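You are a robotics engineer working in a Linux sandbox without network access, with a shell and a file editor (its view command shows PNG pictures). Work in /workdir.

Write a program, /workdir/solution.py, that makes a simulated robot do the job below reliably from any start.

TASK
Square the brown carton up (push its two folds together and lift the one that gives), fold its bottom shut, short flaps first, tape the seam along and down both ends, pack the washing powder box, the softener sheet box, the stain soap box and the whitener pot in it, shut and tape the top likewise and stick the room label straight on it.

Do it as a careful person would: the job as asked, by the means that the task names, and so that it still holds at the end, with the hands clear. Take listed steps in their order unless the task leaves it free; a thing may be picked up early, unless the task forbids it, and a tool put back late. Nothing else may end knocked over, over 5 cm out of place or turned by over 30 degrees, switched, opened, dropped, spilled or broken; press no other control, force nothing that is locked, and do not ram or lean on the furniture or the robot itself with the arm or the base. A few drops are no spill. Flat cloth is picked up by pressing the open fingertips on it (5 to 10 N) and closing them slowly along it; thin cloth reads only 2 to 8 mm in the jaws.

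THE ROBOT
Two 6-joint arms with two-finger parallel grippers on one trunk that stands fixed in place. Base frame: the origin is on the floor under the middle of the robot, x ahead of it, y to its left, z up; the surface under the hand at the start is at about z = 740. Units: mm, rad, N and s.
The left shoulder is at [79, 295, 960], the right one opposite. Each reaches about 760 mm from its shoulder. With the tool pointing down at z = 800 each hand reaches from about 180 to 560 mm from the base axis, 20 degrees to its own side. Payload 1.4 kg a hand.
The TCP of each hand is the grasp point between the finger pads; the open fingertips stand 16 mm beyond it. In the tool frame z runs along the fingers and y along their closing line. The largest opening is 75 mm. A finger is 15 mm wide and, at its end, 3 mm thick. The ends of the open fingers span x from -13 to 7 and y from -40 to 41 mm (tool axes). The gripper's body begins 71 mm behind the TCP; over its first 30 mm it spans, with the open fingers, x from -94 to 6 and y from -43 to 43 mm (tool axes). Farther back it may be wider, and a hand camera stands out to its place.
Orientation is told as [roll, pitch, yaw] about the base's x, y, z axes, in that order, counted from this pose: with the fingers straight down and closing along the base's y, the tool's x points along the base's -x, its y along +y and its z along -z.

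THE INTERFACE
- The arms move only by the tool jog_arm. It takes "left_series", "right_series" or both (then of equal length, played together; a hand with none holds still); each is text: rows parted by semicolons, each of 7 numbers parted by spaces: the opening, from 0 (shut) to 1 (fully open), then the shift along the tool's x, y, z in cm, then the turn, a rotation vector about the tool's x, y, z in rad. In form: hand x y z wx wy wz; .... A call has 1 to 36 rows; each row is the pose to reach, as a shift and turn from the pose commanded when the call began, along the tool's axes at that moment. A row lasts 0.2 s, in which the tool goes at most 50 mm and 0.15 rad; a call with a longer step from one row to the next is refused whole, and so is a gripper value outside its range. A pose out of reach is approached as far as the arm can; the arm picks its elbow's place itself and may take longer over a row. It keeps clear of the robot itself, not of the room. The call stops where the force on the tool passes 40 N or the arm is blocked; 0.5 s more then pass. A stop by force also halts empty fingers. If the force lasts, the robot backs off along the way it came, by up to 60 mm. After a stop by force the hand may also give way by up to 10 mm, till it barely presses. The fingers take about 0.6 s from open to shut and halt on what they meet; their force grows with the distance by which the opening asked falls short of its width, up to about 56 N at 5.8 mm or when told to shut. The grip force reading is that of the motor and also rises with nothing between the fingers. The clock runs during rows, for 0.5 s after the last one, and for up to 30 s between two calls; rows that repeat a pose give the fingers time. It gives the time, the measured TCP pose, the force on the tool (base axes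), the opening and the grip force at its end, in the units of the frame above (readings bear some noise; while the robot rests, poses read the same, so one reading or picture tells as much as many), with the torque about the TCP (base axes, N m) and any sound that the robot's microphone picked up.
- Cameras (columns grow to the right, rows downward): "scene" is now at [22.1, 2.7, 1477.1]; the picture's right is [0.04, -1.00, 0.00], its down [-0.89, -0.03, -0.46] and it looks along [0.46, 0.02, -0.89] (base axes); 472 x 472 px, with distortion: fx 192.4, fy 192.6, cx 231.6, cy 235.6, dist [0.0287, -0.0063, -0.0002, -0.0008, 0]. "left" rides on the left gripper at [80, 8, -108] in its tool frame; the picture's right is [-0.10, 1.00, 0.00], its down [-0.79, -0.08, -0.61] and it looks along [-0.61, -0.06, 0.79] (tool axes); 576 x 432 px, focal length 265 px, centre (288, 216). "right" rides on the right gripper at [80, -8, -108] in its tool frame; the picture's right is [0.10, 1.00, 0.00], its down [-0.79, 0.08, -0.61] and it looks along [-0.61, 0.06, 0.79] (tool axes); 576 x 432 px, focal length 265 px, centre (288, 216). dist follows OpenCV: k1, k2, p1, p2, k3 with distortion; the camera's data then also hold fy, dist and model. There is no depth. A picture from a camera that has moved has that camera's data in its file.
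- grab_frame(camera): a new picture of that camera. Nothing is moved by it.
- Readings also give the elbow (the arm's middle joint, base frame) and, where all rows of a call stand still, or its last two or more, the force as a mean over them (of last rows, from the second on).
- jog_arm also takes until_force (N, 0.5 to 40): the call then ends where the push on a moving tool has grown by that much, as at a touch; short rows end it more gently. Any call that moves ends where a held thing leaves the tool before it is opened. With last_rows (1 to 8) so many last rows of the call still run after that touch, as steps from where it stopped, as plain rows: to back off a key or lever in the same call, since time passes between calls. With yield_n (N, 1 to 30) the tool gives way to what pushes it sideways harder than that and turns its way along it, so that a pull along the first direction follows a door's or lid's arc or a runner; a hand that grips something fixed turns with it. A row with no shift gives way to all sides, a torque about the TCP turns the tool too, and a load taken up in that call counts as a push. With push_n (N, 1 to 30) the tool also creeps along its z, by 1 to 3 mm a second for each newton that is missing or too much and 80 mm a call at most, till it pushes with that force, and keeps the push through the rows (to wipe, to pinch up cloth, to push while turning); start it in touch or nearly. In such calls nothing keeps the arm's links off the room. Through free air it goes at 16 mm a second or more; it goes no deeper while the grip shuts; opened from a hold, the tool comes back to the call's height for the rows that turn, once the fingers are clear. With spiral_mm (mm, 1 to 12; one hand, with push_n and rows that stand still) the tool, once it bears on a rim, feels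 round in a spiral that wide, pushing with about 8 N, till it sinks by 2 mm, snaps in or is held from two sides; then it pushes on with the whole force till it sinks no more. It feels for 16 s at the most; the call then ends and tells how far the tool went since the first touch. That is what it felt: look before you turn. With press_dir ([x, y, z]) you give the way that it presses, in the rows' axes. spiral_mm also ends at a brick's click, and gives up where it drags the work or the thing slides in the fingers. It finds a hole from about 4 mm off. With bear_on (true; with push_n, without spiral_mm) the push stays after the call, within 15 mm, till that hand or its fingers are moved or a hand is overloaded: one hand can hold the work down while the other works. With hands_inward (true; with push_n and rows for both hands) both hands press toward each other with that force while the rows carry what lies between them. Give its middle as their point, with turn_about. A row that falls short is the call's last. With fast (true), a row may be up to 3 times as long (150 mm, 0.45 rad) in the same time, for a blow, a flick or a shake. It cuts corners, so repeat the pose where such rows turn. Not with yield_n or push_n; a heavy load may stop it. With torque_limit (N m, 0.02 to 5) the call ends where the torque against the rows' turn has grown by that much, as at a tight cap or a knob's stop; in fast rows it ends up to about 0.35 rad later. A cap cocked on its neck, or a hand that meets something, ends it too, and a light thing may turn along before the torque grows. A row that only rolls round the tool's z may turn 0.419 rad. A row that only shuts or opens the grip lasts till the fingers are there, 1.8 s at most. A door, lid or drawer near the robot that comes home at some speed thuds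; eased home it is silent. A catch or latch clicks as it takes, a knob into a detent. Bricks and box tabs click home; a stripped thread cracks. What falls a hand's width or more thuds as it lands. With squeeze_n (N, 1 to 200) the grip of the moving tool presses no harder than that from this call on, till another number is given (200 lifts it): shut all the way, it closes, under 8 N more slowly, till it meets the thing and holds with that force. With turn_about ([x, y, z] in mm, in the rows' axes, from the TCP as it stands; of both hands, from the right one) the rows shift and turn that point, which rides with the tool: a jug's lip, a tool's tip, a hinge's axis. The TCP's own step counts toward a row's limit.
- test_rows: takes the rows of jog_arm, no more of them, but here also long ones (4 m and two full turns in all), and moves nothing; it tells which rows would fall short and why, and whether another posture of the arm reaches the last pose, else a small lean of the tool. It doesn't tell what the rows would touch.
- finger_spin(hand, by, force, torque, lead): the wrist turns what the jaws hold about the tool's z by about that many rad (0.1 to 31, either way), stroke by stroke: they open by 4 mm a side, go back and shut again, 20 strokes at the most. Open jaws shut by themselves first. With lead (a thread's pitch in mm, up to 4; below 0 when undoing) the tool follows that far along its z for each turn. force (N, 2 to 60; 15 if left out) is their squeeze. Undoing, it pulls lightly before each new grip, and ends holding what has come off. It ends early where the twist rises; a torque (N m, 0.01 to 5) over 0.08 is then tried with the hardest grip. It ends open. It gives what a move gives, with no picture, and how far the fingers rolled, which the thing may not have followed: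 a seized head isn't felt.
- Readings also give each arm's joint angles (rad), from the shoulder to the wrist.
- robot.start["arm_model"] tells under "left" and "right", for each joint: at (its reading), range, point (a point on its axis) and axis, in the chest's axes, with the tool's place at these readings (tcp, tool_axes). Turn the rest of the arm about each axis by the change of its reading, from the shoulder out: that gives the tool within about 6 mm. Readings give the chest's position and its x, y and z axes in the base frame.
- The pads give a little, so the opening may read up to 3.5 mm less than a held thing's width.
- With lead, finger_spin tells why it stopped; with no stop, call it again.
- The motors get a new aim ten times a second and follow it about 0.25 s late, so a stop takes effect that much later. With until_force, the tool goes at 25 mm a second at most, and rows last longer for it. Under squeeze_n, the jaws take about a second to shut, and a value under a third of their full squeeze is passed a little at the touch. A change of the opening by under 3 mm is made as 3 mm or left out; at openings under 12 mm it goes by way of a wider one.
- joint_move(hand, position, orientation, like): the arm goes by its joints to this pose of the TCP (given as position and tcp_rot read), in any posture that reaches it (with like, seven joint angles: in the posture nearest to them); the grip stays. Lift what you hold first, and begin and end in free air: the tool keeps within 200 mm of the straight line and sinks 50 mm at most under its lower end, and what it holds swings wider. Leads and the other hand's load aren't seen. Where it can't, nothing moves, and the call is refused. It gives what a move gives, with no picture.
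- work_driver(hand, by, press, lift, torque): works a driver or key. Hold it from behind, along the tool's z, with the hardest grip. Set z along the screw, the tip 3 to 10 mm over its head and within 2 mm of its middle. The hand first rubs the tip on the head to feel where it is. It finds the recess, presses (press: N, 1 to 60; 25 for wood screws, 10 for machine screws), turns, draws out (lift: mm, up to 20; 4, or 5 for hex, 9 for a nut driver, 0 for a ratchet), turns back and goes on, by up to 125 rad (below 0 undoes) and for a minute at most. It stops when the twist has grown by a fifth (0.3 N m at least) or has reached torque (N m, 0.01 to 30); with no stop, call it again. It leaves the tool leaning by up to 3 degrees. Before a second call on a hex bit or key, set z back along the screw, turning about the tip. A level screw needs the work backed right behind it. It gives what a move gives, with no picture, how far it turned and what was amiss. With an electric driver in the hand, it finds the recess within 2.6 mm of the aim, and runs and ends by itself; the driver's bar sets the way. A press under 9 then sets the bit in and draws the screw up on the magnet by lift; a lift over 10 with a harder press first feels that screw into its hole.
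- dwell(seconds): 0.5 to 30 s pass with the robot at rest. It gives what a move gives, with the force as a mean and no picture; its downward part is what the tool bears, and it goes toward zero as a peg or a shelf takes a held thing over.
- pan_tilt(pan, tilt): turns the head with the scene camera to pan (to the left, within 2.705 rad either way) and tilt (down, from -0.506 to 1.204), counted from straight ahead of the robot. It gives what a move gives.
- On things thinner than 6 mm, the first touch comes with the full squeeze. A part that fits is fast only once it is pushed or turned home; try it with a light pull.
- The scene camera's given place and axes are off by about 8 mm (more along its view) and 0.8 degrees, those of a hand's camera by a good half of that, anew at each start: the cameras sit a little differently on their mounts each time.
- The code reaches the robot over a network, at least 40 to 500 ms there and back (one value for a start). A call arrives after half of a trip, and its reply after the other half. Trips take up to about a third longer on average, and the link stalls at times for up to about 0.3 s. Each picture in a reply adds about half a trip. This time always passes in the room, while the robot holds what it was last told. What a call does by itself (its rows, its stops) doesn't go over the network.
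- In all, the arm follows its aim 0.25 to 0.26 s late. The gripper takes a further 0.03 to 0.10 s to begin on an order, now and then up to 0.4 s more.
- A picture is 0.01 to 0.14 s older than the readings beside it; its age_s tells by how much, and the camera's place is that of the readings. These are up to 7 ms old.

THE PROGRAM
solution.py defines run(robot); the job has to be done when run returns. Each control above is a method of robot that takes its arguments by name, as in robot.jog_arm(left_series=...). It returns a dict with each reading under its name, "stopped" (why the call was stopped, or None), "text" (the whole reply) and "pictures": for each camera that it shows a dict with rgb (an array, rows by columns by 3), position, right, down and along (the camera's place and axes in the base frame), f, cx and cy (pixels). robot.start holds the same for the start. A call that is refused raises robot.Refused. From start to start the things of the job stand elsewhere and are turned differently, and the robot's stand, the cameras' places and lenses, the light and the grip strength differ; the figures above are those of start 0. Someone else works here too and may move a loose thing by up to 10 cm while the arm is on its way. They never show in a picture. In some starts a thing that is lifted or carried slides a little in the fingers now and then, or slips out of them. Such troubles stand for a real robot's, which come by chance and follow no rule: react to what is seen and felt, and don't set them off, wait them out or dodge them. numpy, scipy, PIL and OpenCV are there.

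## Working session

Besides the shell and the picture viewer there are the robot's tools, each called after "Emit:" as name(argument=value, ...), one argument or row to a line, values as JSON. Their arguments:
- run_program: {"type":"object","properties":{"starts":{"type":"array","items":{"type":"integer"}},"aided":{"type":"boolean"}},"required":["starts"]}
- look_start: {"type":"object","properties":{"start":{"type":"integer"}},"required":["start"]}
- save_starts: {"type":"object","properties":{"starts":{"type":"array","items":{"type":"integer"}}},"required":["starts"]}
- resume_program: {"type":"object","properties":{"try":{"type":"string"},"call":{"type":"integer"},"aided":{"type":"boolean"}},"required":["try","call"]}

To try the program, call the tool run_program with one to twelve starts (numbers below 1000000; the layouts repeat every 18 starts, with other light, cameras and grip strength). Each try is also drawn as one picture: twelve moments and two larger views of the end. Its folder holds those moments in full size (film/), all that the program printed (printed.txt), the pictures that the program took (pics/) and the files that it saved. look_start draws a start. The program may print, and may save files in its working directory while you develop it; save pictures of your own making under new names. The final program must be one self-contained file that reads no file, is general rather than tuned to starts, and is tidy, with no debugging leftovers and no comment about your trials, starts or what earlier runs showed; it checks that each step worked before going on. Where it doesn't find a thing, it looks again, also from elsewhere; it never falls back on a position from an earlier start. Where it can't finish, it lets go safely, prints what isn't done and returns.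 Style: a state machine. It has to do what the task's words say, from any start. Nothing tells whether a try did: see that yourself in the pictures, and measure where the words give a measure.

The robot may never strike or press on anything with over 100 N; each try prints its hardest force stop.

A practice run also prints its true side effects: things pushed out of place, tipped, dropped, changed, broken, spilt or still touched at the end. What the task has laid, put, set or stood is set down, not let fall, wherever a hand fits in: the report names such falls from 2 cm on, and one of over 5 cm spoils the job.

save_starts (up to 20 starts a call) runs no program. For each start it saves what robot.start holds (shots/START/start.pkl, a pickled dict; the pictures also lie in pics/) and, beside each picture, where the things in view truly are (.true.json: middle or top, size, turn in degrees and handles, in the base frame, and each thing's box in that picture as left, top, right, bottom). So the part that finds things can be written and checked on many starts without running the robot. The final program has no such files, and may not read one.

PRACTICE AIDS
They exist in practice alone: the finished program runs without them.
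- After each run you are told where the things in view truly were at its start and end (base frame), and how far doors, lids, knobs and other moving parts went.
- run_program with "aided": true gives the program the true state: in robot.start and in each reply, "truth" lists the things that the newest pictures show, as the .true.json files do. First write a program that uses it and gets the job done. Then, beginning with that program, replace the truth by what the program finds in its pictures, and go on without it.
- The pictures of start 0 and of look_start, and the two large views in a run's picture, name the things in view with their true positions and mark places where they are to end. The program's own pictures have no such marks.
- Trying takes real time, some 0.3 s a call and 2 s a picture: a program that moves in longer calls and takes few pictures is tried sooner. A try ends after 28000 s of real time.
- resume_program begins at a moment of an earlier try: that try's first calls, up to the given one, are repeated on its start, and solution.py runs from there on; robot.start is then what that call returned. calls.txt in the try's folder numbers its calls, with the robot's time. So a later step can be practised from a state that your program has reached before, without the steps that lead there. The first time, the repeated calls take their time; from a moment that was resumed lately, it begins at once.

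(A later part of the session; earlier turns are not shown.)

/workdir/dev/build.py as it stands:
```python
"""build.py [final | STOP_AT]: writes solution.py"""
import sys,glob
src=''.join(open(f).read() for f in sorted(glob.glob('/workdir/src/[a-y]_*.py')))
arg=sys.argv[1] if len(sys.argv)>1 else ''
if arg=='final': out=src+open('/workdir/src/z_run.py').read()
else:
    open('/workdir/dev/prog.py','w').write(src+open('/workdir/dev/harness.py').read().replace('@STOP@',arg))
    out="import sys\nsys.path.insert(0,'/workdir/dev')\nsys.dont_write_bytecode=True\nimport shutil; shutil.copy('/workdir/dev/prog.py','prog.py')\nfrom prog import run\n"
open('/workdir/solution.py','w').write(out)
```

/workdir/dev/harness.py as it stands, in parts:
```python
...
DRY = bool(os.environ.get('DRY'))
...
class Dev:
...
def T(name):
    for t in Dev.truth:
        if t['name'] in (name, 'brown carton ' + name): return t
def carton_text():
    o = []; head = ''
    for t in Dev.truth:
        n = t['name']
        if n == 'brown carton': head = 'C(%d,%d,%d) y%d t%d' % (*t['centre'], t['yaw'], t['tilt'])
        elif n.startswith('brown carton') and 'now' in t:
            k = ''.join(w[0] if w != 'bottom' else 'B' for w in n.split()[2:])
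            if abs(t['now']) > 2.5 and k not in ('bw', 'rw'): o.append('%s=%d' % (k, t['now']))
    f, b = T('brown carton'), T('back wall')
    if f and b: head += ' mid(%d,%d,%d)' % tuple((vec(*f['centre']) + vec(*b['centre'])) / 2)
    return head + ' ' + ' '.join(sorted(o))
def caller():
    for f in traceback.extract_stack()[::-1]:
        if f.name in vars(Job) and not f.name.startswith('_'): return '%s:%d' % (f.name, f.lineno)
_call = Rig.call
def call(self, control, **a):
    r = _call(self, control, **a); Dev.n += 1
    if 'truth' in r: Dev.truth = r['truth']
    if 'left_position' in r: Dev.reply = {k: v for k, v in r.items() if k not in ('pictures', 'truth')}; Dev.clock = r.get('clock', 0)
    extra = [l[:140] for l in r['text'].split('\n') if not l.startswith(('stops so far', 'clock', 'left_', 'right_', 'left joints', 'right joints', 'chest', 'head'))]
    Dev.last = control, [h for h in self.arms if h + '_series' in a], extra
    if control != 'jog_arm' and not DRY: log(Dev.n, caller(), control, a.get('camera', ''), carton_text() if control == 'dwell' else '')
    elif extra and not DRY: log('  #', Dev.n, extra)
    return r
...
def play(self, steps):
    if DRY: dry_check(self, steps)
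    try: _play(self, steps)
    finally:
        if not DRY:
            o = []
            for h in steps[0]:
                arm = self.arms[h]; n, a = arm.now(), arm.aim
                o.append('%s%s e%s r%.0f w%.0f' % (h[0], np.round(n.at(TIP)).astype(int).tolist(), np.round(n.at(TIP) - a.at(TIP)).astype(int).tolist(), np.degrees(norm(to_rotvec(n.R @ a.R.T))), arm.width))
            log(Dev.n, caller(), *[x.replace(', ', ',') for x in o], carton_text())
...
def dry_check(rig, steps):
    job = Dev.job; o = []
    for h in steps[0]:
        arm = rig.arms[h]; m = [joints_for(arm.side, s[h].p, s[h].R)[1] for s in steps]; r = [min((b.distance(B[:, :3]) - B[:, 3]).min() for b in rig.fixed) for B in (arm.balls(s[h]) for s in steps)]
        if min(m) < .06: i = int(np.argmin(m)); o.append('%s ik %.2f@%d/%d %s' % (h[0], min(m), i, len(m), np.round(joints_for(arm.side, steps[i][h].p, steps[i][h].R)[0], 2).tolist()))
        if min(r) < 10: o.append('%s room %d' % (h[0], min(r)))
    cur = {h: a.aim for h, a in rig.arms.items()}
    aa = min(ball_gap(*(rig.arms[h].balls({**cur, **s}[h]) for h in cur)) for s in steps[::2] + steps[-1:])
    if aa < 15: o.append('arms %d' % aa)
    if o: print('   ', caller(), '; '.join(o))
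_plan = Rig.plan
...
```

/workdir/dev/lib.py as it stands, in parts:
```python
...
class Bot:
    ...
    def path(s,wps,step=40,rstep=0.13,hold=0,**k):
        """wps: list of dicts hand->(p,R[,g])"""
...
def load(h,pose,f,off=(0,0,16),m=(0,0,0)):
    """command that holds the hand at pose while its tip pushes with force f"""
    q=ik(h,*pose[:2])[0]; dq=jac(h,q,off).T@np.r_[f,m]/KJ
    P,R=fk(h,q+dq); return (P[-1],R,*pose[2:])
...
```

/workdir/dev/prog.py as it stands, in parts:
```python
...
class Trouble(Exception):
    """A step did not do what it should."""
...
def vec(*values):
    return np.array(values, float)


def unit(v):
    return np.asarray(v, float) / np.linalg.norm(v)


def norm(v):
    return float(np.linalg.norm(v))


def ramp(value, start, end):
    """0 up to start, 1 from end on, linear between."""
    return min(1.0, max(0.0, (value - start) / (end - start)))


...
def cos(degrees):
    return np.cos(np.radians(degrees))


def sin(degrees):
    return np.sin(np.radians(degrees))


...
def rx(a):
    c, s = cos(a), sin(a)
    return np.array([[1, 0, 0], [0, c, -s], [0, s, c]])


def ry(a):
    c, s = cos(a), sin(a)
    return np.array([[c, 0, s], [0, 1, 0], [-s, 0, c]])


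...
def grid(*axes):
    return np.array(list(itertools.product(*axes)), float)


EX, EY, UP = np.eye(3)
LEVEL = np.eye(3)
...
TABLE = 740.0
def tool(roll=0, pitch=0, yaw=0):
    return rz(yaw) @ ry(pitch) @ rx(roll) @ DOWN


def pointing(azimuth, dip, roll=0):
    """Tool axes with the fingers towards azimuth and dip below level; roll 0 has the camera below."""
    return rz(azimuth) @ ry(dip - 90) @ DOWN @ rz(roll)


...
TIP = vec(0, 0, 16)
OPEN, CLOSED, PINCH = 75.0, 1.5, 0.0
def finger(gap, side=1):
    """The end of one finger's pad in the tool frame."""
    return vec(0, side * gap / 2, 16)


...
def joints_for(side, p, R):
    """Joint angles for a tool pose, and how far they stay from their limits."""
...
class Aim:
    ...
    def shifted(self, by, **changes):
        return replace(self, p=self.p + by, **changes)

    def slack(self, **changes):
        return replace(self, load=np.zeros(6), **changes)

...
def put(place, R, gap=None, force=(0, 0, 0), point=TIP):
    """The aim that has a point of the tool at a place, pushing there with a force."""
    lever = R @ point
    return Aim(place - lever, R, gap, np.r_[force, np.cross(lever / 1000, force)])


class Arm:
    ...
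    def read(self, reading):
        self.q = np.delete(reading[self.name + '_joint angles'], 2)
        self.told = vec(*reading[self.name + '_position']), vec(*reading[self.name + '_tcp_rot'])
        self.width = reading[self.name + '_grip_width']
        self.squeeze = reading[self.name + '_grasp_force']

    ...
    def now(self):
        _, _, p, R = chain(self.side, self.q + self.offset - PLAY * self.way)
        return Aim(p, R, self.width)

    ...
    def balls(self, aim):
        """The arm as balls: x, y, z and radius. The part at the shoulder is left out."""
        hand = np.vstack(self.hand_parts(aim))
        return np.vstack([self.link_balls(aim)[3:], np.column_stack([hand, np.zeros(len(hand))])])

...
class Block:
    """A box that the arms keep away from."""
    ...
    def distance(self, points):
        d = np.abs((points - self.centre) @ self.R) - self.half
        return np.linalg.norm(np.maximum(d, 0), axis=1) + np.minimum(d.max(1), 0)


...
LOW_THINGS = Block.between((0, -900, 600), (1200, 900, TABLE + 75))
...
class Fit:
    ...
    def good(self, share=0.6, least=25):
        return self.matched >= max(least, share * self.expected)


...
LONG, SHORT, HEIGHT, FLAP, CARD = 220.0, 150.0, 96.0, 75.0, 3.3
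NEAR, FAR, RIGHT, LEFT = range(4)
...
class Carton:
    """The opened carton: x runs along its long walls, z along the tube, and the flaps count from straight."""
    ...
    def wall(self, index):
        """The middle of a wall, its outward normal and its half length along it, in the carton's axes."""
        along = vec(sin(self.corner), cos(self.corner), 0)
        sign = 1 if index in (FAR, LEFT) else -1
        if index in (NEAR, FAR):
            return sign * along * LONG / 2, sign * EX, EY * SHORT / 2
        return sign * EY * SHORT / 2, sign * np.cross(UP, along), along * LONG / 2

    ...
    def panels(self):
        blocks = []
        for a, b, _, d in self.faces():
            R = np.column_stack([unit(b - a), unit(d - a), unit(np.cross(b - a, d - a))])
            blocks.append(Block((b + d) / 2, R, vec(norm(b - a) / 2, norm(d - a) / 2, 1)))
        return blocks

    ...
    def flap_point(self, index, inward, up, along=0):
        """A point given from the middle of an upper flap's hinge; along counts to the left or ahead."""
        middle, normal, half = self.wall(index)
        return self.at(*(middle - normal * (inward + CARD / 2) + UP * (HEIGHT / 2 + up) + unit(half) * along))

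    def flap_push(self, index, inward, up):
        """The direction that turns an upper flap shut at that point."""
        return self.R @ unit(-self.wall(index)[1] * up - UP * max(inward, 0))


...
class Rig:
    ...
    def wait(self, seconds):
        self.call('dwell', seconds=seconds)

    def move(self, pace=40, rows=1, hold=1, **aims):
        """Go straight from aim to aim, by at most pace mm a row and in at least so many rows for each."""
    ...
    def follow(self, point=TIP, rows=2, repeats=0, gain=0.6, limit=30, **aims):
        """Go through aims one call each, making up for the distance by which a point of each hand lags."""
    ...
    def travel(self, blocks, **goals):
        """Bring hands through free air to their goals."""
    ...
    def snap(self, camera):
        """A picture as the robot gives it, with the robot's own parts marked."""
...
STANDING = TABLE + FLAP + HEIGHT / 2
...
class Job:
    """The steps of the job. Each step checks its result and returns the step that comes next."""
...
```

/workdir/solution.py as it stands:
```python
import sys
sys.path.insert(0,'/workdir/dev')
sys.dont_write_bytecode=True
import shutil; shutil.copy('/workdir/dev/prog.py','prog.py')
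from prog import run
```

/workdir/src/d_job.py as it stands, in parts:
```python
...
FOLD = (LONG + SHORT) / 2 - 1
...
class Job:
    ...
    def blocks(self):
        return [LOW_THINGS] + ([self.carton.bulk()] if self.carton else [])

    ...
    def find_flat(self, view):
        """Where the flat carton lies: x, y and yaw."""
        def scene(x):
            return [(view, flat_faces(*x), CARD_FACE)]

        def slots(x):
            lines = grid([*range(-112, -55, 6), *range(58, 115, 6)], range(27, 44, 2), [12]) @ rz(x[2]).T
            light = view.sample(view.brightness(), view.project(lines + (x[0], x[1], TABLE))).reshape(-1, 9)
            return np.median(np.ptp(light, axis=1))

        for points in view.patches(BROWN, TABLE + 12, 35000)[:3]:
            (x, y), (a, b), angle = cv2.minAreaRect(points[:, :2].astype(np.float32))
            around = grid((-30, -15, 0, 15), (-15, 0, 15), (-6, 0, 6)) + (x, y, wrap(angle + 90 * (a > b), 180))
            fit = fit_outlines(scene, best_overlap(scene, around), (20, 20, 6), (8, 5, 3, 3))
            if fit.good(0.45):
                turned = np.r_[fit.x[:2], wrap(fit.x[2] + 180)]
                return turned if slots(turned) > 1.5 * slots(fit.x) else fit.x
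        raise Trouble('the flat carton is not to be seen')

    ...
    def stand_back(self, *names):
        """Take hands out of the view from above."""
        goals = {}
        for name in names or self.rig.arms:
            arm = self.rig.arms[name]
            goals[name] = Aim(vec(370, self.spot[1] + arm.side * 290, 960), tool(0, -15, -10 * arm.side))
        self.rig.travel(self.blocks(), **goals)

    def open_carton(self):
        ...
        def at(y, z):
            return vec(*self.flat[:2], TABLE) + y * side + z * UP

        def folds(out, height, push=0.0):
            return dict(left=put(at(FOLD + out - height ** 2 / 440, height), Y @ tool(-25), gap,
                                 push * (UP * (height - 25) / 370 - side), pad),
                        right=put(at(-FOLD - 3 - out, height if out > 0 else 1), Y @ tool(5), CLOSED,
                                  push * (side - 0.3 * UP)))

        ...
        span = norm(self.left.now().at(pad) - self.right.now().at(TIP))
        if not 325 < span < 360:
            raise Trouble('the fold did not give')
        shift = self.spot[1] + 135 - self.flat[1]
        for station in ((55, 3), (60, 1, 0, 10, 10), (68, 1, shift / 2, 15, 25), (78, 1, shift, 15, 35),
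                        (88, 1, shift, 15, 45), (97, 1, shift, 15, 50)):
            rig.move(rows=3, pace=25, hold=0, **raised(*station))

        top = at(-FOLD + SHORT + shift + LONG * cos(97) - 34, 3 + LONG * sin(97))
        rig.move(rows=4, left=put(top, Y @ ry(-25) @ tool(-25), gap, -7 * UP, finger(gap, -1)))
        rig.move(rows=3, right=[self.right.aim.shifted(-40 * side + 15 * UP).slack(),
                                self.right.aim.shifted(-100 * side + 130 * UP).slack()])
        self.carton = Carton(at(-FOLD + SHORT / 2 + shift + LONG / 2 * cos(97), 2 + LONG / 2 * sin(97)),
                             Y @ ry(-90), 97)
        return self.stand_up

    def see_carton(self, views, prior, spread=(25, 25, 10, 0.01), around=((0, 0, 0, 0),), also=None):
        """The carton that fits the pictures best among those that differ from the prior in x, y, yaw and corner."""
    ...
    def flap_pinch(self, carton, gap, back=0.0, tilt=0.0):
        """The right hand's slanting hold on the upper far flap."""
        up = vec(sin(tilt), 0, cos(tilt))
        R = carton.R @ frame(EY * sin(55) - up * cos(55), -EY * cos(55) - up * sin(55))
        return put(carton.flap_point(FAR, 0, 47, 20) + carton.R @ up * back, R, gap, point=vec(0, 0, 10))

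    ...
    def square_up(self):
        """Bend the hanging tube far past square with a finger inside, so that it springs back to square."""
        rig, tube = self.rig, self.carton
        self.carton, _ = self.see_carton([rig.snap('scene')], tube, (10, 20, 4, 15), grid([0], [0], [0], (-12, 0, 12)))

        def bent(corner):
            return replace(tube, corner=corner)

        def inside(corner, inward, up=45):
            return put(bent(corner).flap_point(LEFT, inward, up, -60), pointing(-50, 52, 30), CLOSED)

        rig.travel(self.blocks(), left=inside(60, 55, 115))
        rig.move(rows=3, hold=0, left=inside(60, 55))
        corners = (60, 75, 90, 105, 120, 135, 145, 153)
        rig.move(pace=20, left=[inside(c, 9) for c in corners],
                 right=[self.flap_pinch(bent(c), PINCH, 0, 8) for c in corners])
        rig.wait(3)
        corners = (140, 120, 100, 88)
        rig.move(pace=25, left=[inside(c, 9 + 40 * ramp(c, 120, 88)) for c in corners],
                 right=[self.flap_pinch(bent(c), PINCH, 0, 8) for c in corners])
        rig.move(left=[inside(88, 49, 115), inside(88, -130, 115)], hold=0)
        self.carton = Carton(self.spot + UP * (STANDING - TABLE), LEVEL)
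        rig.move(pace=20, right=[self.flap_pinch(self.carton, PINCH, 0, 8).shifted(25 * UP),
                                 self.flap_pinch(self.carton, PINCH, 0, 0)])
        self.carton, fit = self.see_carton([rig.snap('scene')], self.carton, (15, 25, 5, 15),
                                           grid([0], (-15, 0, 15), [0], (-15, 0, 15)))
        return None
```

View /workdir/tmp/m.jpg

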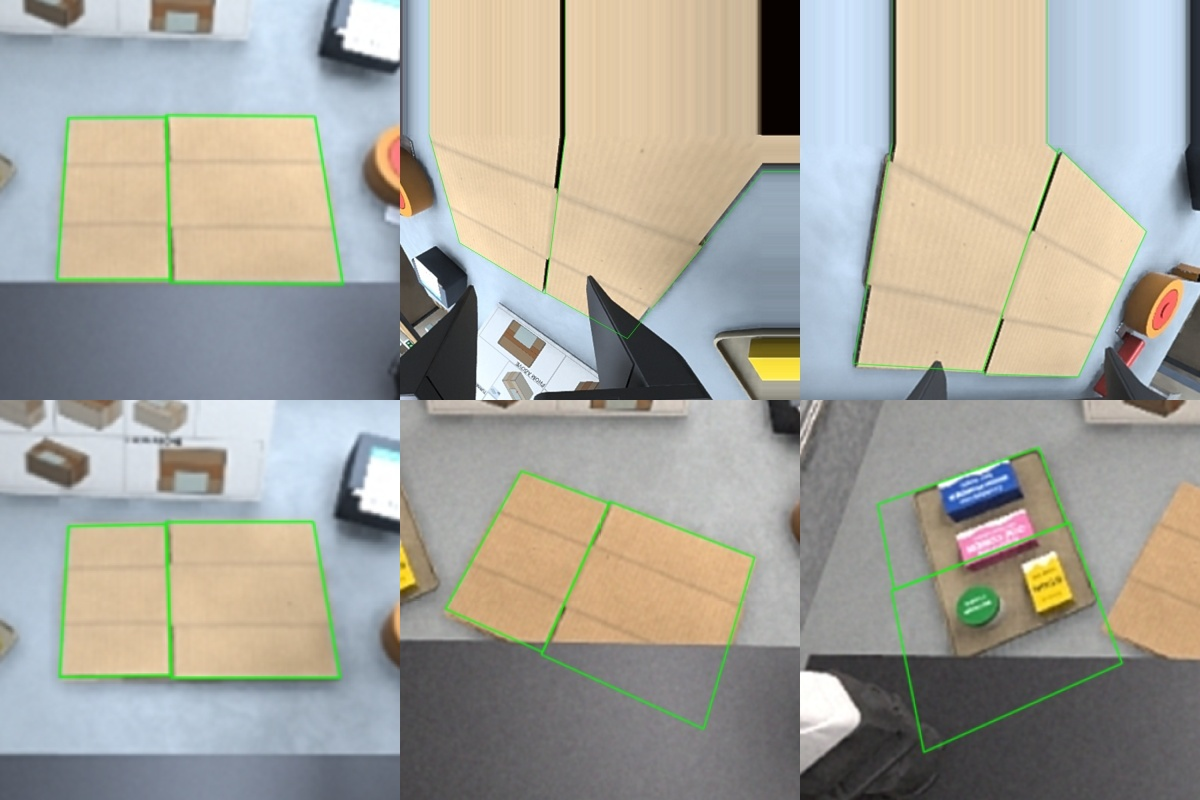

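View /workdir/runs/075_start0/film.png

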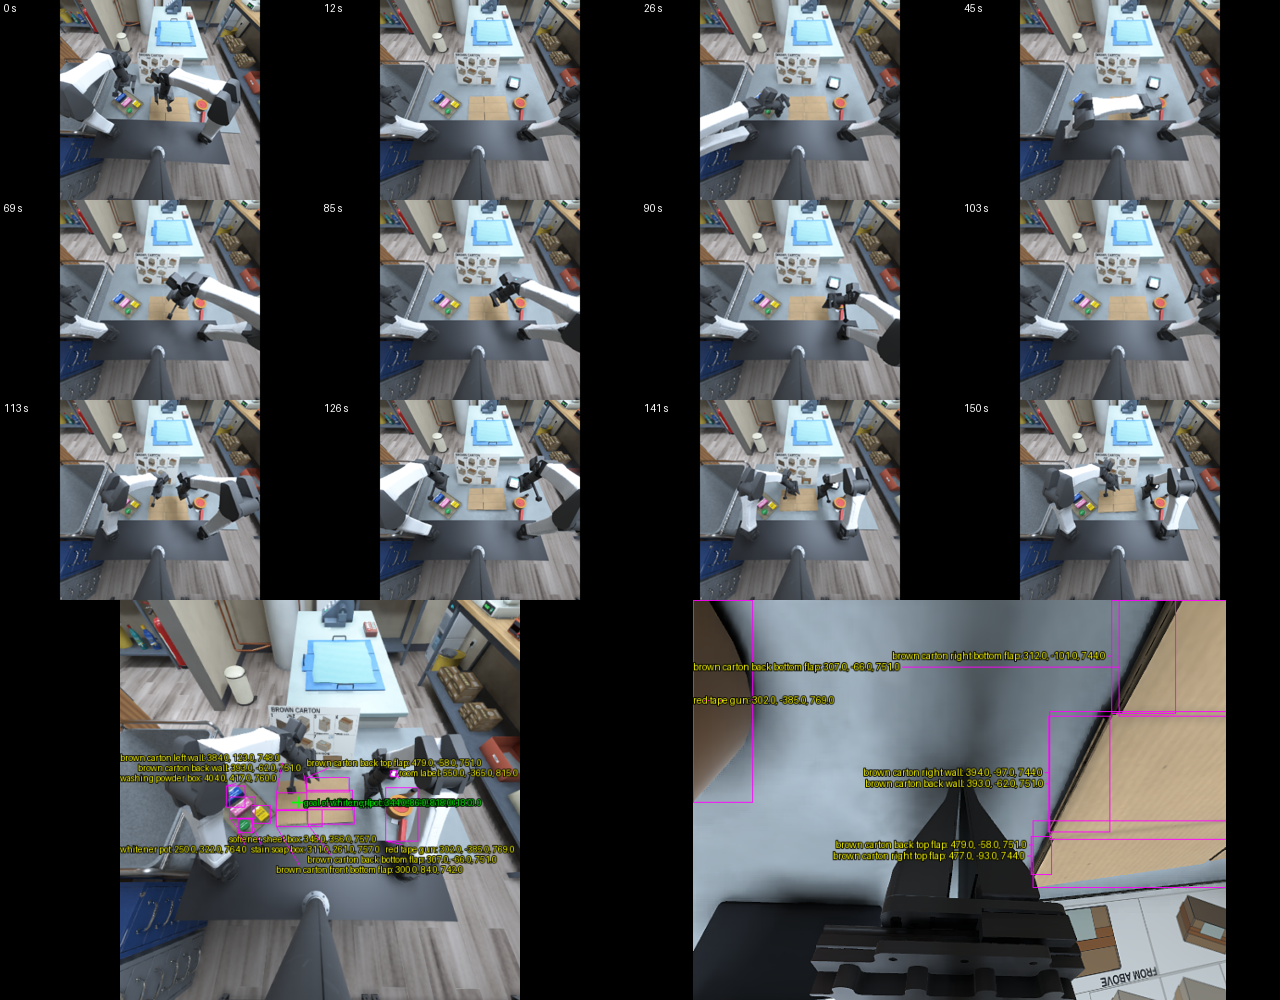

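```bash
cd /workdir && python - <<'E'
p='src/d_job.py'; s=open(p).read()
s=s.replace("if fit.good(0.45):","if fit.good(0.45, 14):")
a=s.index("        def folds(out, height, push=0.0):"); b=s.index("        top = at(-FOLD + SHORT + shift + LONG * cos(97)")
s=s[:a]+'''        def lifter(out, height, force=(0, 0, 0)):
            return put(at(FOLD + out - height ** 2 / 440, height), Y @ tool(-25), gap, force, pad)

        def pusher(out, height, force=(0, 0, 0)):
            return put(at(-FOLD - 3 - out, height), Y @ tool(5), CLOSED, force)

        def span():
            return norm(self.left.now().at(pad) - self.right.now().at(TIP))

        def raised(corner, push, shift=0.0, lift=0.0, lean=5.0):
            foot = at(-FOLD - 4 + shift + lift * cos(corner), lift)
            top = at(-FOLD + SHORT + shift + LONG * cos(corner), 2 + LONG * sin(corner))
            grip = top - (2 + 16 * ramp(corner, 45, 95)) * (side * cos(corner) + UP * sin(corner))
            along, k = unit(foot - top), ramp(corner, 18, 90)
            return dict(left=put(grip + 2 * side * ramp(corner, 45, 95),
                                 Y @ ry(-25 * k) @ tool(-25 - 5 * min(1, 2 * k)), gap, push * along, pad),
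                        right=put(foot, Y @ ry(-10 * k) @ tool(lean), CLOSED,
                                  -push * (along @ side) * side + (2 if lift else -2) * UP))

        rig.travel(self.blocks(), left=lifter(20, 100), right=pusher(25, 100))
        rig.move(left=lifter(12, 25), right=pusher(16, 25))
        rig.move(rows=3, left=lifter(9, 0, -4 * UP), right=pusher(14, 0, -4 * UP))
        floor = self.right.now().at(TIP)[2] - TABLE
        rig.follow(right=[pusher(14, floor + 6)], repeats=2)
        rig.move(rows=4, right=pusher(-10, floor + 6, side))
        rig.move(rows=2, left=lifter(9, 0, -3 * UP - 4 * side), right=pusher(-10, floor + 3, 4 * side))
        if span() < 2 * FOLD - 8:
            raise Trouble('a finger passed over its fold')
        for push, height in ((9, 0), (14, 0), (14, 12), (15, 22), (18, 32), (22, 45), (22, 60)):
            rig.move(rows=2, left=lifter(4, height, push * (UP * (height - 25) / 370 - side)),
                     right=pusher(-7, floor, push * (side - 0.3 * UP)))
            if span() < 2 * FOLD - 25:
                raise Trouble('the fold slipped off the finger')
        for corner, push in ((20, 12), (25, 7), (35, 5), (45, 4)):
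            rig.move(rows=3, **raised(corner, push, 5))
        if not 325 < span() < 360:
            raise Trouble('the fold did not give')
        rig.move(rows=3, **raised(56, 3, 5))
        rig.move(rows=3, **raised(64, 1, 5))
        rig.move(rows=3, **raised(66, 1, 0, 26, 12))
        if self.right.now().at(TIP)[2] < TABLE + floor + 13:
            rig.move(rows=2, **raised(66, 0, 0, 38, 12))
        shift = self.spot[1] + 135 - self.flat[1]
        for station in ((72, 1, shift / 2, 26, 25), (80, 1, shift, 26, 35), (89, 1, shift, 24, 45),
                        (97, 1, shift, 22, 50)):
            rig.move(rows=3, pace=20, hold=0, **raised(*station))

'''+s[b:]
s=s.replace('''                                           grid([0], (-15, 0, 15), [0], (-15, 0, 15)))
        return None
''','''                                           grid([0], (-15, 0, 15), [0], (-15, 0, 15)))
        return self.fold_short_flaps

    # ------------------------------------------------------------ folding flaps

    def over_flap(self, index, inward, up, gap, lean, tilt=0, force=0):
        """One finger at a point over a short flap, the other one towards the outside of the wall."""
        carton, side = self.carton, 1 if index == NEAR else -1
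        R = carton.R @ ry(-lean) @ rx(-side * tilt) @ tool(0, 0, -90 * side)
        return put(carton.flap_point(index, inward, up, 30 * side), R, gap,
                   force * carton.flap_push(index, inward, up), finger(gap))

    def crease(self, index):
        """The end of the fold of a short flap: the jaws squeeze it towards its wall, so that it stays level."""
        return [self.over_flap(index, inward, up, gap, 15, 0, force) for inward, up, gap, force in
                ((53, 0, OPEN, 4), (51, -18, OPEN, 5), (46, -35, OPEN, 5), (36, -36, 55, 3), (27, -36, 40, 1),
                 (20, -36, 28, 0))]

    def fold_short_flaps(self):
        """Fold the near flap while the right hand holds the far one, then the far one while the left hand holds."""
        rig, carton = self.rig, self.carton
        hold = self.right.aim.slack()
        rig.travel([LOW_THINGS] + carton.panels(), left=self.over_flap(NEAR, -35, 62, OPEN, 35))
        way = [self.over_flap(NEAR, inward, up, OPEN, lean, 0, force) for inward, up, lean, force in
               ((-8, 58, 35, 0), (8, 57, 33, 2), (20, 54, 30, 3), (32, 47, 27, 4), (43, 34, 23, 4), (50, 17, 19, 4))]
        way += self.crease(NEAR)
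        rig.follow(left=way, right=[put(hold.at(TIP), hold.R, PINCH, -aim.load[:3] * (1, 1, 0)) for aim in way],
                   repeats=1)
        rig.wait(1)
        rig.move(rows=3, right=replace(hold, gap=30))
        rig.move(right=[self.flap_pinch(carton, 30).shifted(-80 * hold.R[:, 2]),
                        self.over_flap(FAR, -28, 92, 14, 0, 52), self.over_flap(FAR, -25, 58, 14, 0, 45)])
        way = [self.over_flap(FAR, *station) for station in
               ((-8, 58, 14, 0, 45, 0), (8, 57, 14, 0, 45, 2), (20, 54, 14, 0, 42, 3), (32, 47, 14, 4, 35, 4),
                (43, 34, 14, 8, 25, 4), (50, 17, 45, 12, 12, 4))]
        way += self.crease(FAR)
        hold = self.left.aim
        rig.follow(right=way, left=[put(hold.at(TIP), hold.R, hold.gap, -aim.load[:3] * (1, 1, 0)) for aim in way],
                   repeats=1)
        rig.wait(3)
        ends = dict(left=NEAR, right=FAR)
        rig.move(rows=4, **{name: self.over_flap(index, 46, -35, OPEN, 15) for name, index in ends.items()})
        rig.move(pace=25, hold=0, **{name: [self.over_flap(index, 53, 25, OPEN, 15),
                                            self.over_flap(index, 58, 95, OPEN, 15, 42)]
                                     for name, index in ends.items()})
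        self.carton = replace(carton, upper=(88, 88, 0, 0))
        self.stand_back()
        self.carton, fit = self.see_carton([rig.snap('scene')], self.carton, (20, 20, 10, 8))
        return self.fold_long_flaps

    def fold_long_flaps(self):
        """Push both long flaps shut with a fingertip each."""
        rig, carton = self.rig, self.carton

        def tips(*stations):
            return {name: [put(carton.flap_point(index, inward, up),
                               pointing(carton.yaw / 2 - 75 * rig.arms[name].side, 18 + 12 * ramp(inward, 0, 50)),
                               CLOSED, force * carton.flap_push(index, inward, up)) for inward, up, force in stations]
                    for name, index in (('left', LEFT), ('right', RIGHT))}

        rig.travel(self.blocks(), **{name: way[0] for name, way in tips((-35, 62, 0)).items()})
        rig.follow(**tips((-12, 58, 0), (0, 58, 1), (12, 56, 2), (24, 51, 4), (36, 41, 5), (45, 30, 5), (51, 16, 5),
                          (53, 4, 5)), repeats=1)
        rig.wait(3)
        rig.move(hold=0, **tips((40, 42, 0), (-20, 90, 0)))
        self.carton = replace(carton, upper=(90, 90, 52, 52))
        self.stand_back()
        self.carton, fit = self.see_carton([rig.snap('scene')], self.carton, (20, 20, 10, 4))
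        return None
''')
open(p,'w').write(s)
p='dev/harness.py'; s=open(p).read()
a=s.index("def carton_text():"); b=s.index("def caller():")
s=s[:a]+'''def carton_text():
    o = []; head = ''
    for t in Dev.truth:
        n = t['name']
        if n.startswith('brown carton ') and 'now' in t:
            k = ''.join(w[0] if w != 'bottom' else 'B' for w in n.split()[2:]); v = t['now']
            if k == 'bw': k, v = 'lw', 180 - v
            if k == 'rw': k = 'lw'
            if abs(v) > 2.5 and not any(x.startswith(k + '=') for x in o): o.append('%s=%d' % (k, v))
    f, b, l, r = T('brown carton'), T('back wall'), T('left wall'), T('right wall')
    if f and b: head = 'mid(%d,%d,%d)' % tuple((vec(*f['centre']) + vec(*b['centre'])) / 2)
    elif l and r: head = 'mid(%d,%d,%d)' % tuple((vec(*l['centre']) + vec(*r['centre'])) / 2)
    else: head = ' '.join('%s(%d,%d,%d)' % (k, *t['centre']) for k, t in zip('FBLR', (f, b, l, r)) if t)
    if f: head += ' y%d t%d' % (f['yaw'], f['tilt'])
    return head + ' ' + ' '.join(sorted(o))
'''+s[b:]
s=s.replace("""        if min(r) < 10: o.append('%s room %d' % (h[0], min(r)))
""","""        if min(r) < 10: o.append('%s room %d' % (h[0], min(r)))
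        if job.carton and os.environ.get('BOX'):
            r = [min((b.distance(B[:, :3]) - B[:, 3]).min() for b in job.carton.panels()[6:]) for B in (arm.balls(s[h]) for s in steps)]
            if min(r) < 10: o.append('%s box %d' % (h[0], min(r)))
""")
s=s.replace("    if control != 'jog_arm' and not DRY:","    if control != 'jog_arm' and control != 'grab_frame' and not DRY:")
s=s.replace("        if not DRY:\n            o = []\n","        if not DRY and not caller().startswith(('calibrate', 'park', 'stand_back')):\n            o = []\n")
s=s.replace("return '%s:%d' % (f.name, f.lineno)","return '%s:%d' % (f.name[:9], f.lineno)")
s=s.replace("caller().startswith(('calibrate', 'park', 'stand_back'))","caller().startswith(('calibrate', 'park', 'stand_bac'))")
open(p,'w').write(s)
E
python dev/build.py && for s in 0 8; do echo "-- $s"; BOX=1 timeout 300 python dev/dry2.py $s 2>&1 | cut -c1-220 | tail -32; done
```

```text
-- 0
    stand_up:1072 l box 0
    square_up:1099 l box 0; r box 0
    square_up:1103 l box 0; r box 0
    square_up:1105 l box 8
    fold_shor:1140 r ik -0.15@2/6 [0.24, 1.05, 0.24, 1.55, 0.7, -1.19]
TROUBLE 106 fold_short_flaps the right hand cannot reach [ 543.  -78. 1013.]  
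get_ready@0 calibrate@6 place_flat@40 open_carton@49 stand_up@75 square_up@82 fold_short_flaps@91 end@106 clock 239 real 4  
-- 8
    stand_up:1072 l box 0
    square_up:1099 l box 0; r box 0
    square_up:1103 l box 0; r box 0
    square_up:1105 l box 8
    fold_shor:1140 r ik -0.15@2/6 [0.24, 1.05, 0.24, 1.55, 0.7, -1.19]
TROUBLE 106 fold_short_flaps the right hand cannot reach [ 543.  -78. 1013.]  
get_ready@0 calibrate@6 place_flat@40 open_carton@49 stand_up@75 square_up@82 fold_short_flaps@91 end@106 clock 233 real 3  
```

```bash
cd /workdir && cat > tmp/pre.py <<'E'
import os,sys; os.environ['DRY']='1'; sys.dont_write_bytecode=True; sys.path.insert(0,'/workdir/dev')
from prog import *
import pickle
st=pickle.load(open('/workdir/shots/0/start.pkl','rb'))
class R_: start=st
job=Job(R_()); r=job.right; l=job.left; rig=job.rig
BOARD=Block(vec(550,-60,740)+ry(40)@vec(40,0,160),ry(40),vec(40,270,170))
def ik(arm,a): return joints_for(arm.side,a.p,a.R)[1]
def clr(arm,a,blocks):
    B=arm.balls(a); return min((b.distance(B[:,:3])-B[:,3]).min() for b in blocks)
E
cat > tmp/t1.py <<'E'
exec(open('/workdir/tmp/pre.py').read())
for x in (390,410):
  job.carton=Carton(vec(x,-35,STANDING),LEVEL); P=job.carton.panels()
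  for st in ((-25,88),(-25,58),(8,57),(20,54),(32,47),(43,34),(50,17)):
    print(x,st,' | '.join(' '.join('%3d/%2d'%(100*ik(r,a),clr(r,a,[P[7]])) for tilt in (25,40,52,64) for a in [job.over_flap(FAR,*st,14,lean,tilt)]) for lean in (0,12,25)))
E
python tmp/t1.py
```

```text
390 (-25, 88) -75/43 -29/39   7/33  42/27 |  -1/42  39/36  57/30  49/23 |  61/39  80/32  78/26  53/18
390 (-25, 58) -49/30  -4/18  31/ 9  45/ 6 |  26/26  53/14  70/ 5  49/ 3 |  74/22  86/11  78/ 5  53/ 2
390 (8, 57) -14/27  27/16  47/ 7  45/ 1 |  42/25  64/13  73/ 5  50/ 1 |  80/22  89/11  79/ 5  55/ 1
390 (20, 54)   4/26  33/14  52/ 5  46/ 1 |  47/23  68/12  73/ 5  50/ 1 |  83/21  90/10  80/ 5  55/ 1
390 (32, 47)  16/22  41/11  59/ 5  46/ 1 |  53/20  73/10  73/ 5  51/ 1 |  88/19  91/ 7  81/ 5  56/ 1
390 (43, 34)  27/19  49/ 9  67/ 5  46/ 1 |  61/16  80/ 4  74/ 5  51/ 1 |  94/10  92/ 3  81/ 5  56/ 1
390 (50, 17)  36/ 9  58/ 3  68/ 5  46/ 1 |  69/ 9  88/ 3  74/ 5  51/ 1 |  99/ 2  93/ 3  82/ 2  57/ 1
410 (-25, 88) -102/43 -58/39 -22/33  15/27 | -26/42  15/36  46/30  49/23 |  56/39  75/32  77/26  53/18
410 (-25, 58) -77/30 -33/18   0/ 9  36/ 6 |   0/26  40/14  63/ 5  49/ 3 |  69/22  85/11  77/ 5  53/ 2
410 (8, 57) -31/27  14/16  38/ 7  45/ 1 |  35/25  58/13  72/ 5  49/ 1 |  77/22  87/11  78/ 5  54/ 1
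410 (20, 54) -13/26  24/14  45/ 5  45/ 1 |  41/23  63/12  72/ 5  50/ 1 |  80/21  88/10  79/ 5  54/ 1
410 (32, 47)   2/22  33/11  52/ 5  46/ 1 |  48/20  69/10  73/ 5  50/ 1 |  85/19  89/ 7  79/ 5  55/ 1
410 (43, 34)  18/19  43/ 9  61/ 5  46/ 1 |  56/16  76/ 4  73/ 5  50/ 1 |  92/10  90/ 3  80/ 5  55/ 1
410 (50, 17)  29/ 9  52/ 3  67/ 5  46/ 1 |  65/ 9  84/ 3  73/ 5  51/ 1 |  97/ 2  91/ 3  80/ 2  56/ 1
```

```bash
cd /workdir && python - <<'E'
p='src/d_job.py'; s=open(p).read()
s=s.replace("""        rig.move(right=[self.flap_pinch(carton, 30).shifted(-80 * hold.R[:, 2]),
                        self.over_flap(FAR, -28, 92, 14, 0, 52), self.over_flap(FAR, -25, 58, 14, 0, 45)])
""","""        rig.move(right=[self.flap_pinch(carton, 30).shifted(-75 * hold.R[:, 2]),
                        self.over_flap(FAR, -30, 92, 14, 15, 48), self.over_flap(FAR, -28, 58, 14, 15, 35)])
""")
s=s.replace("""               ((-8, 58, 14, 0, 45, 0), (8, 57, 14, 0, 45, 2), (20, 54, 14, 0, 42, 3), (32, 47, 14, 4, 35, 4),
                (43, 34, 14, 8, 25, 4), (50, 17, 45, 12, 12, 4))]""","""               ((-12, 58, 14, 15, 35, 0), (5, 57, 14, 15, 33, 2), (20, 54, 14, 15, 30, 3), (32, 47, 14, 15, 25, 4),
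                (43, 34, 14, 15, 18, 4), (50, 17, 45, 15, 9, 4))]""")
s=s.replace("self.over_flap(index, 58, 95, OPEN, 15, 42)]","self.over_flap(index, 70, 95, OPEN, 18, 42)]")
open(p,'w').write(s)
E
python dev/build.py && for s in 0; do echo "-- $s"; BOX=1 timeout 300 python dev/dry2.py $s 2>&1 | cut -c1-220 | tail -32; done
```

```text
-- 0
    stand_up:1072 l box 0
    square_up:1099 l box 0; r box 0
    square_up:1103 l box 0; r box 0
    square_up:1105 l box 8
    fold_long:1171 l box 2; r box 2
    fold_long:1171 l box 0; r box 0
    fold_long:1171 l box 0; r box 0
    fold_long:1171 l box 0; r box 0
    fold_long:1171 l box 0; r box 0
    fold_long:1171 l box 0; r box 0
    fold_long:1171 l box 0; r box 0
    fold_long:1171 l box 0; r box 0
    fold_long:1174 l box 0; r box 0
get_ready@0 calibrate@6 place_flat@40 open_carton@49 stand_up@75 square_up@82 fold_short_flaps@91 fold_long_flaps@124 end@137 clock 292 real 4  
```

Emit:
run_program(
  starts=[0,8,12],
  aided=true,
)

```text
start 0: the program ran to its end; ended at 187 s after 82 calls; force stops 0; side effects: kit carton is still touched; kit carton left is still touched; picture: runs/076_start0/film.png
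truly, at the start (base frame, mm): brown carton middle [308.0, -19.0, 742.0], turned -90.0 degrees; washing powder box middle [401.0, 391.0, 760.0], turned 145.0 degrees; brown carton inside top [266.0, -19.0, 818.0], turned -90.0 degrees; softener sheet box middle [352.0, 321.0, 757.0], turned 145.0 degrees; stain soap box middle [335.0, 222.0, 757.0], turned 145.0 degrees; whitener pot middle [264.0, 271.0, 764.0], turned 145.0 degrees; room label middle [550.0, -365.0, 815.0], turned -108.0 degrees; brown carton left bottom flap middle [226.0, 17.0, 748.0], turned to 0.0 degrees (shut 90.0, open 0.0); brown carton left wall middle [308.0, 16.0, 748.0], turned to 2.0 degrees (shut 90.0, open 0.0); brown carton front bottom flap middle [222.0, -18.0, 742.0], turned to 0.0 degrees (shut 90.0, open 0.0); brown carton left top flap middle [391.0, 16.0, 748.0], turned to 0.0 degrees (shut 90.0, open 0.0); brown carton front top flap middle [395.0, -19.0, 742.0], turned to 0.0 degrees (shut 90.0, open 0.0); brown carton back bottom flap middle [221.0, -168.0, 751.0], turned to 0.0 degrees (shut 90.0, open 0.0); brown carton back wall middle [307.0, -169.0, 751.0], turned to 178.0 degrees (shut 90.0, open 0.0); goods tray middle [350.0, 319.0, 746.0], turned 145.0 degrees; brown carton back top flap middle [394.0, -169.0, 751.0], turned to 0.0 degrees (shut 90.0, open 0.0)
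truly, at the end (base frame, mm): washing powder box middle [401.0, 391.0, 760.0], turned 145.0 degrees; brown carton inside top [352.0, -50.0, 974.0], turned -98.0 degrees; softener sheet box middle [352.0, 321.0, 757.0], turned 145.0 degrees; stain soap box middle [335.0, 222.0, 757.0], turned 145.0 degrees; whitener pot middle [264.0, 271.0, 764.0], turned 145.0 degrees; room label middle [550.0, -365.0, 815.0], turned -108.0 degrees; brown carton left wall middle [404.0, 18.0, 949.0], turned to 2.0 degrees (shut 90.0, open 0.0); brown carton left bottom flap middle [322.0, 29.0, 949.0], turned to 0.0 degrees (shut 90.0, open 0.0); brown carton front bottom flap middle [315.0, 9.0, 920.0], turned to 0.0 degrees (shut 90.0, open 0.0); brown carton left top flap middle [485.0, 7.0, 949.0], turned to 0.0 degrees (shut 90.0, open 0.0); brown carton front top flap middle [486.0, -14.0, 920.0], turned to 0.0 degrees (shut 90.0, open 0.0); brown carton back bottom flap middle [300.0, -103.0, 821.0], turned to 0.0 degrees (shut 90.0, open 0.0); brown carton back wall middle [385.0, -115.0, 821.0], turned to 178.0 degrees (shut 90.0, open 0.0); brown carton back top flap middle [471.0, -127.0, 821.0], turned to 0.0 degrees (shut 90.0, open 0.0); carton leaflet middle [679.0, 12.0, 873.0], turned -93.0 degrees; goods tray middle [350.0, 319.0, 746.0], turned 145.0 degrees
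truly, parts that move: brown carton left bottom flap turns from 90 (shut) to 0 (open) degrees: 0 at the start, 0 to 0 on the way, 0 at the end; brown carton left wall turns from 90 (shut) to 0 (open) degrees: 2 at the start, 2 to 2 on the way, 2 at the end; brown carton front bottom flap turns from 90 (shut) to 0 (open) degrees: 0 at the start, 0 to 0 on the way, 0 at the end; brown carton left top flap turns from 90 (shut) to 0 (open) degrees: 0 at the start, 0 to 0 on the way, 0 at the end; brown carton front top flap turns from 90 (shut) to 0 (open) degrees: 0 at the start, 0 to 0 on the way, 0 at the end; brown carton back bottom flap turns from 90 (shut) to 0 (open) degrees: 0 at the start, 0 to 0 on the way, 0 at the end; brown carton back wall turns from 90 (shut) to 0 (open) degrees: 178 at the start, 178 to 178 on the way, 178 at the end; brown carton back top flap turns from 90 (shut) to 0 (open) degrees: 0 at the start, 0 to 0 on the way, 0 at the end
TROUBLE 82 stand_up the right hand missed the flap B(385,-115,821) L(404,18,949) 
get_ready@0 calibrate@6 place_flat@41 open_carton@50 stand_up@77 end@82 clock 187 real 244 B(385,-115,821) L(404,18,949)

start 8: the program ran to its end; ended at 169 s after 83 calls; force stops 0; side effects: kit carton left is still touched; kit carton is still touched; picture: runs/076_start8/film.png
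truly, at the start (base frame, mm): brown carton middle [295.0, 4.0, 742.0], turned -113.0 degrees; washing powder box middle [421.0, 340.0, 760.0], turned 116.0 degrees; brown carton inside top [256.0, 20.0, 818.0], turned -113.0 degrees; softener sheet box middle [344.0, 303.0, 757.0], turned 116.0 degrees; stain soap box middle [281.0, 224.0, 757.0], turned 116.0 degrees; whitener pot middle [244.0, 301.0, 764.0], turned 116.0 degrees; room label middle [549.0, -405.0, 815.0], turned -91.0 degrees; goods tray middle [341.0, 301.0, 746.0], turned 116.0 degrees; brown carton back wall middle [236.0, -134.0, 751.0], turned to 178.0 degrees (shut 90.0, open 0.0); brown carton left wall middle [309.0, 36.0, 748.0], turned to 2.0 degrees (shut 90.0, open 0.0); brown carton front bottom flap middle [216.0, 37.0, 742.0], turned to 0.0 degrees (shut 90.0, open 0.0); brown carton left bottom flap middle [233.0, 68.0, 748.0], turned to 0.0 degrees (shut 90.0, open 0.0); brown carton back bottom flap middle [157.0, -100.0, 751.0], turned to 0.0 degrees (shut 90.0, open 0.0); brown carton front top flap middle [375.0, -30.0, 742.0], turned to 0.0 degrees (shut 90.0, open 0.0); brown carton left top flap middle [385.0, 4.0, 748.0], turned to 0.0 degrees (shut 90.0, open 0.0); brown carton back top flap middle [316.0, -168.0, 751.0], turned to 0.0 degrees (shut 90.0, open 0.0)
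truly, at the end (base frame, mm): brown carton middle [407.0, -9.0, 927.0], turned -98.0 degrees; washing powder box middle [421.0, 340.0, 760.0], turned 116.0 degrees; brown carton inside top [354.0, -55.0, 978.0], turned -98.0 degrees; softener sheet box middle [344.0, 303.0, 757.0], turned 116.0 degrees; stain soap box middle [281.0, 224.0, 757.0], turned 116.0 degrees; whitener pot middle [244.0, 301.0, 764.0], turned 116.0 degrees; room label middle [549.0, -405.0, 815.0], turned -91.0 degrees; brown carton left wall middle [410.0, 11.0, 956.0], turned to 2.0 degrees (shut 90.0, open 0.0); brown carton front bottom flap middle [322.0, 7.0, 923.0], turned to -0.0 degrees (shut 90.0, open 0.0); brown carton left bottom flap middle [329.0, 26.0, 953.0], turned to 0.0 degrees (shut 90.0, open 0.0); brown carton left top flap middle [491.0, -4.0, 960.0], turned to 0.0 degrees (shut 90.0, open 0.0); brown carton front top flap middle [492.0, -25.0, 930.0], turned to 0.0 degrees (shut 90.0, open 0.0); brown carton back bottom flap middle [306.0, -103.0, 822.0], turned to -0.9 degrees (shut 90.0, open 0.0); brown carton back wall middle [391.0, -118.0, 825.0], turned to 178.0 degrees (shut 90.0, open 0.0); brown carton back top flap middle [476.0, -134.0, 828.0], turned to 0.4 degrees (shut 90.0, open 0.0); carton leaflet middle [651.0, 1.0, 873.0], turned -90.0 degrees
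truly, parts that move: brown carton back wall turns from 90 (shut) to 0 (open) degrees: 178 at the start, 178 to 178 on the way, 178 at the end; brown carton left wall turns from 90 (shut) to 0 (open) degrees: 2 at the start, 2 to 2 on the way, 2 at the end; brown carton front bottom flap turns from 90 (shut) to 0 (open) degrees: 0 at the start, 0 to 0 on the way, -0 at the end; brown carton left bottom flap turns from 90 (shut) to 0 (open) degrees: 0 at the start, 0 to 0 on the way, 0 at the end; brown carton back bottom flap turns from 90 (shut) to 0 (open) degrees: 0 at the start, -0.9 to 0 on the way, -0.9 at the end; brown carton front top flap turns from 90 (shut) to 0 (open) degrees: 0 at the start, 0 to 0 on the way, 0 at the end; brown carton left top flap turns from 90 (shut) to 0 (open) degrees: 0 at the start, 0 to 0 on the way, 0 at the end; brown carton back top flap turns from 90 (shut) to 0 (open) degrees: 0 at the start, 0 to 0.5 on the way, 0.4 at the end
TROUBLE 83 stand_up the right hand missed the flap mid(399,-63,876) y-98 t46 
get_ready@0 calibrate@6 place_flat@39 open_carton@48 stand_up@77 end@83 clock 169 real 225 mid(399,-63,876) y-98 t46

start 12: the program ran to its end; ended at 137 s after 63 calls; force stops 0; side effects: kit carton is still touched; kit carton back is still touched; picture: runs/076_start12/film.png
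truly, at the start (base frame, mm): brown carton middle [335.0, 14.0, 742.0], turned -97.0 degrees; washing powder box middle [558.0, 283.0, 760.0], turned 77.0 degrees; brown carton inside top [293.0, 19.0, 818.0], turned -97.0 degrees; softener sheet box middle [475.0, 302.0, 757.0], turned 77.0 degrees; stain soap box middle [377.0, 280.0, 757.0], turned 77.0 degrees; whitener pot middle [396.0, 364.0, 764.0], turned 77.0 degrees; room label middle [576.0, -403.0, 815.0], turned -82.0 degrees; brown carton back wall middle [316.0, -135.0, 751.0], turned to 178.0 degrees (shut 90.0, open 0.0); brown carton back top flap middle [402.0, -146.0, 751.0], turned to 0.0 degrees (shut 90.0, open 0.0); brown carton back bottom flap middle [230.0, -124.0, 751.0], turned to 0.0 degrees (shut 90.0, open 0.0); brown carton left wall middle [339.0, 48.0, 748.0], turned to 2.0 degrees (shut 90.0, open 0.0); brown carton front top flap middle [420.0, 3.0, 742.0], turned to 0.0 degrees (shut 90.0, open 0.0); brown carton front bottom flap middle [249.0, 24.0, 742.0], turned to 0.0 degrees (shut 90.0, open 0.0); brown carton left top flap middle [421.0, 38.0, 748.0], turned to 0.0 degrees (shut 90.0, open 0.0); brown carton left bottom flap middle [257.0, 59.0, 748.0], turned to 0.0 degrees (shut 90.0, open 0.0); red tape gun middle [341.0, -372.0, 769.0], turned -3.0 degrees
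truly, at the end (base frame, mm): brown carton middle [414.0, 13.0, 844.0], turned -92.0 degrees; washing powder box middle [558.0, 283.0, 760.0], turned 77.0 degrees; brown carton inside top [370.0, -16.0, 914.0], turned -92.0 degrees; softener sheet box middle [475.0, 302.0, 757.0], turned 77.0 degrees; stain soap box middle [377.0, 280.0, 757.0], turned 77.0 degrees; whitener pot middle [396.0, 364.0, 764.0], turned 77.0 degrees; room label middle [576.0, -403.0, 815.0], turned -82.0 degrees; brown carton left wall middle [415.0, 43.0, 864.0], turned to 2.0 degrees (shut 90.0, open 0.0); brown carton left bottom flap middle [333.0, 46.0, 864.0], turned to 0.0 degrees (shut 90.0, open 0.0); brown carton back wall middle [409.0, -127.0, 791.0], turned to 178.0 degrees (shut 90.0, open 0.0); brown carton left top flap middle [498.0, 39.0, 865.0], turned to 0.0 degrees (shut 90.0, open 0.0); brown carton front bottom flap middle [328.0, 17.0, 843.0], turned to 0.0 degrees (shut 90.0, open 0.0); brown carton back top flap middle [495.0, -130.0, 791.0], turned to 0.0 degrees (shut 90.0, open 0.0); brown carton back bottom flap middle [323.0, -123.0, 790.0], turned to 0.0 degrees (shut 90.0, open 0.0); red tape gun middle [341.0, -372.0, 769.0], turned -3.0 degrees; brown carton front top flap middle [501.0, 10.0, 845.0], turned to 0.0 degrees (shut 90.0, open 0.0)
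truly, parts that move: brown carton back wall turns from 90 (shut) to 0 (open) degrees: 178 at the start, 178 to 178 on the way, 178 at the end; brown carton back top flap turns from 90 (shut) to 0 (open) degrees: 0 at the start, 0 to 0 on the way, 0 at the end; brown carton back bottom flap turns from 90 (shut) to 0 (open) degrees: 0 at the start, 0 to 0 on the way, 0 at the end; brown carton left wall turns from 90 (shut) to 0 (open) degrees: 2 at the start, 2 to 2 on the way, 2 at the end; brown carton front top flap turns from 90 (shut) to 0 (open) degrees: 0 at the start, 0 to 0 on the way, 0 at the end; brown carton front bottom flap turns from 90 (shut) to 0 (open) degrees: 0 at the start, 0 to 0 on the way, 0 at the end; brown carton left top flap turns from 90 (shut) to 0 (open) degrees: 0 at the start, 0 to 0 on the way, 0 at the end; brown carton left bottom flap turns from 90 (shut) to 0 (open) degrees: 0 at the start, 0 to 0 on the way, 0 at the end
TROUBLE 63 open_carton the fold did not give mid(411,-57,817) y-92 t24 
get_ready@0 calibrate@5 place_flat@38 open_carton@46 end@63 clock 137 real 165 mid(411,-57,817) y-92 t24
```

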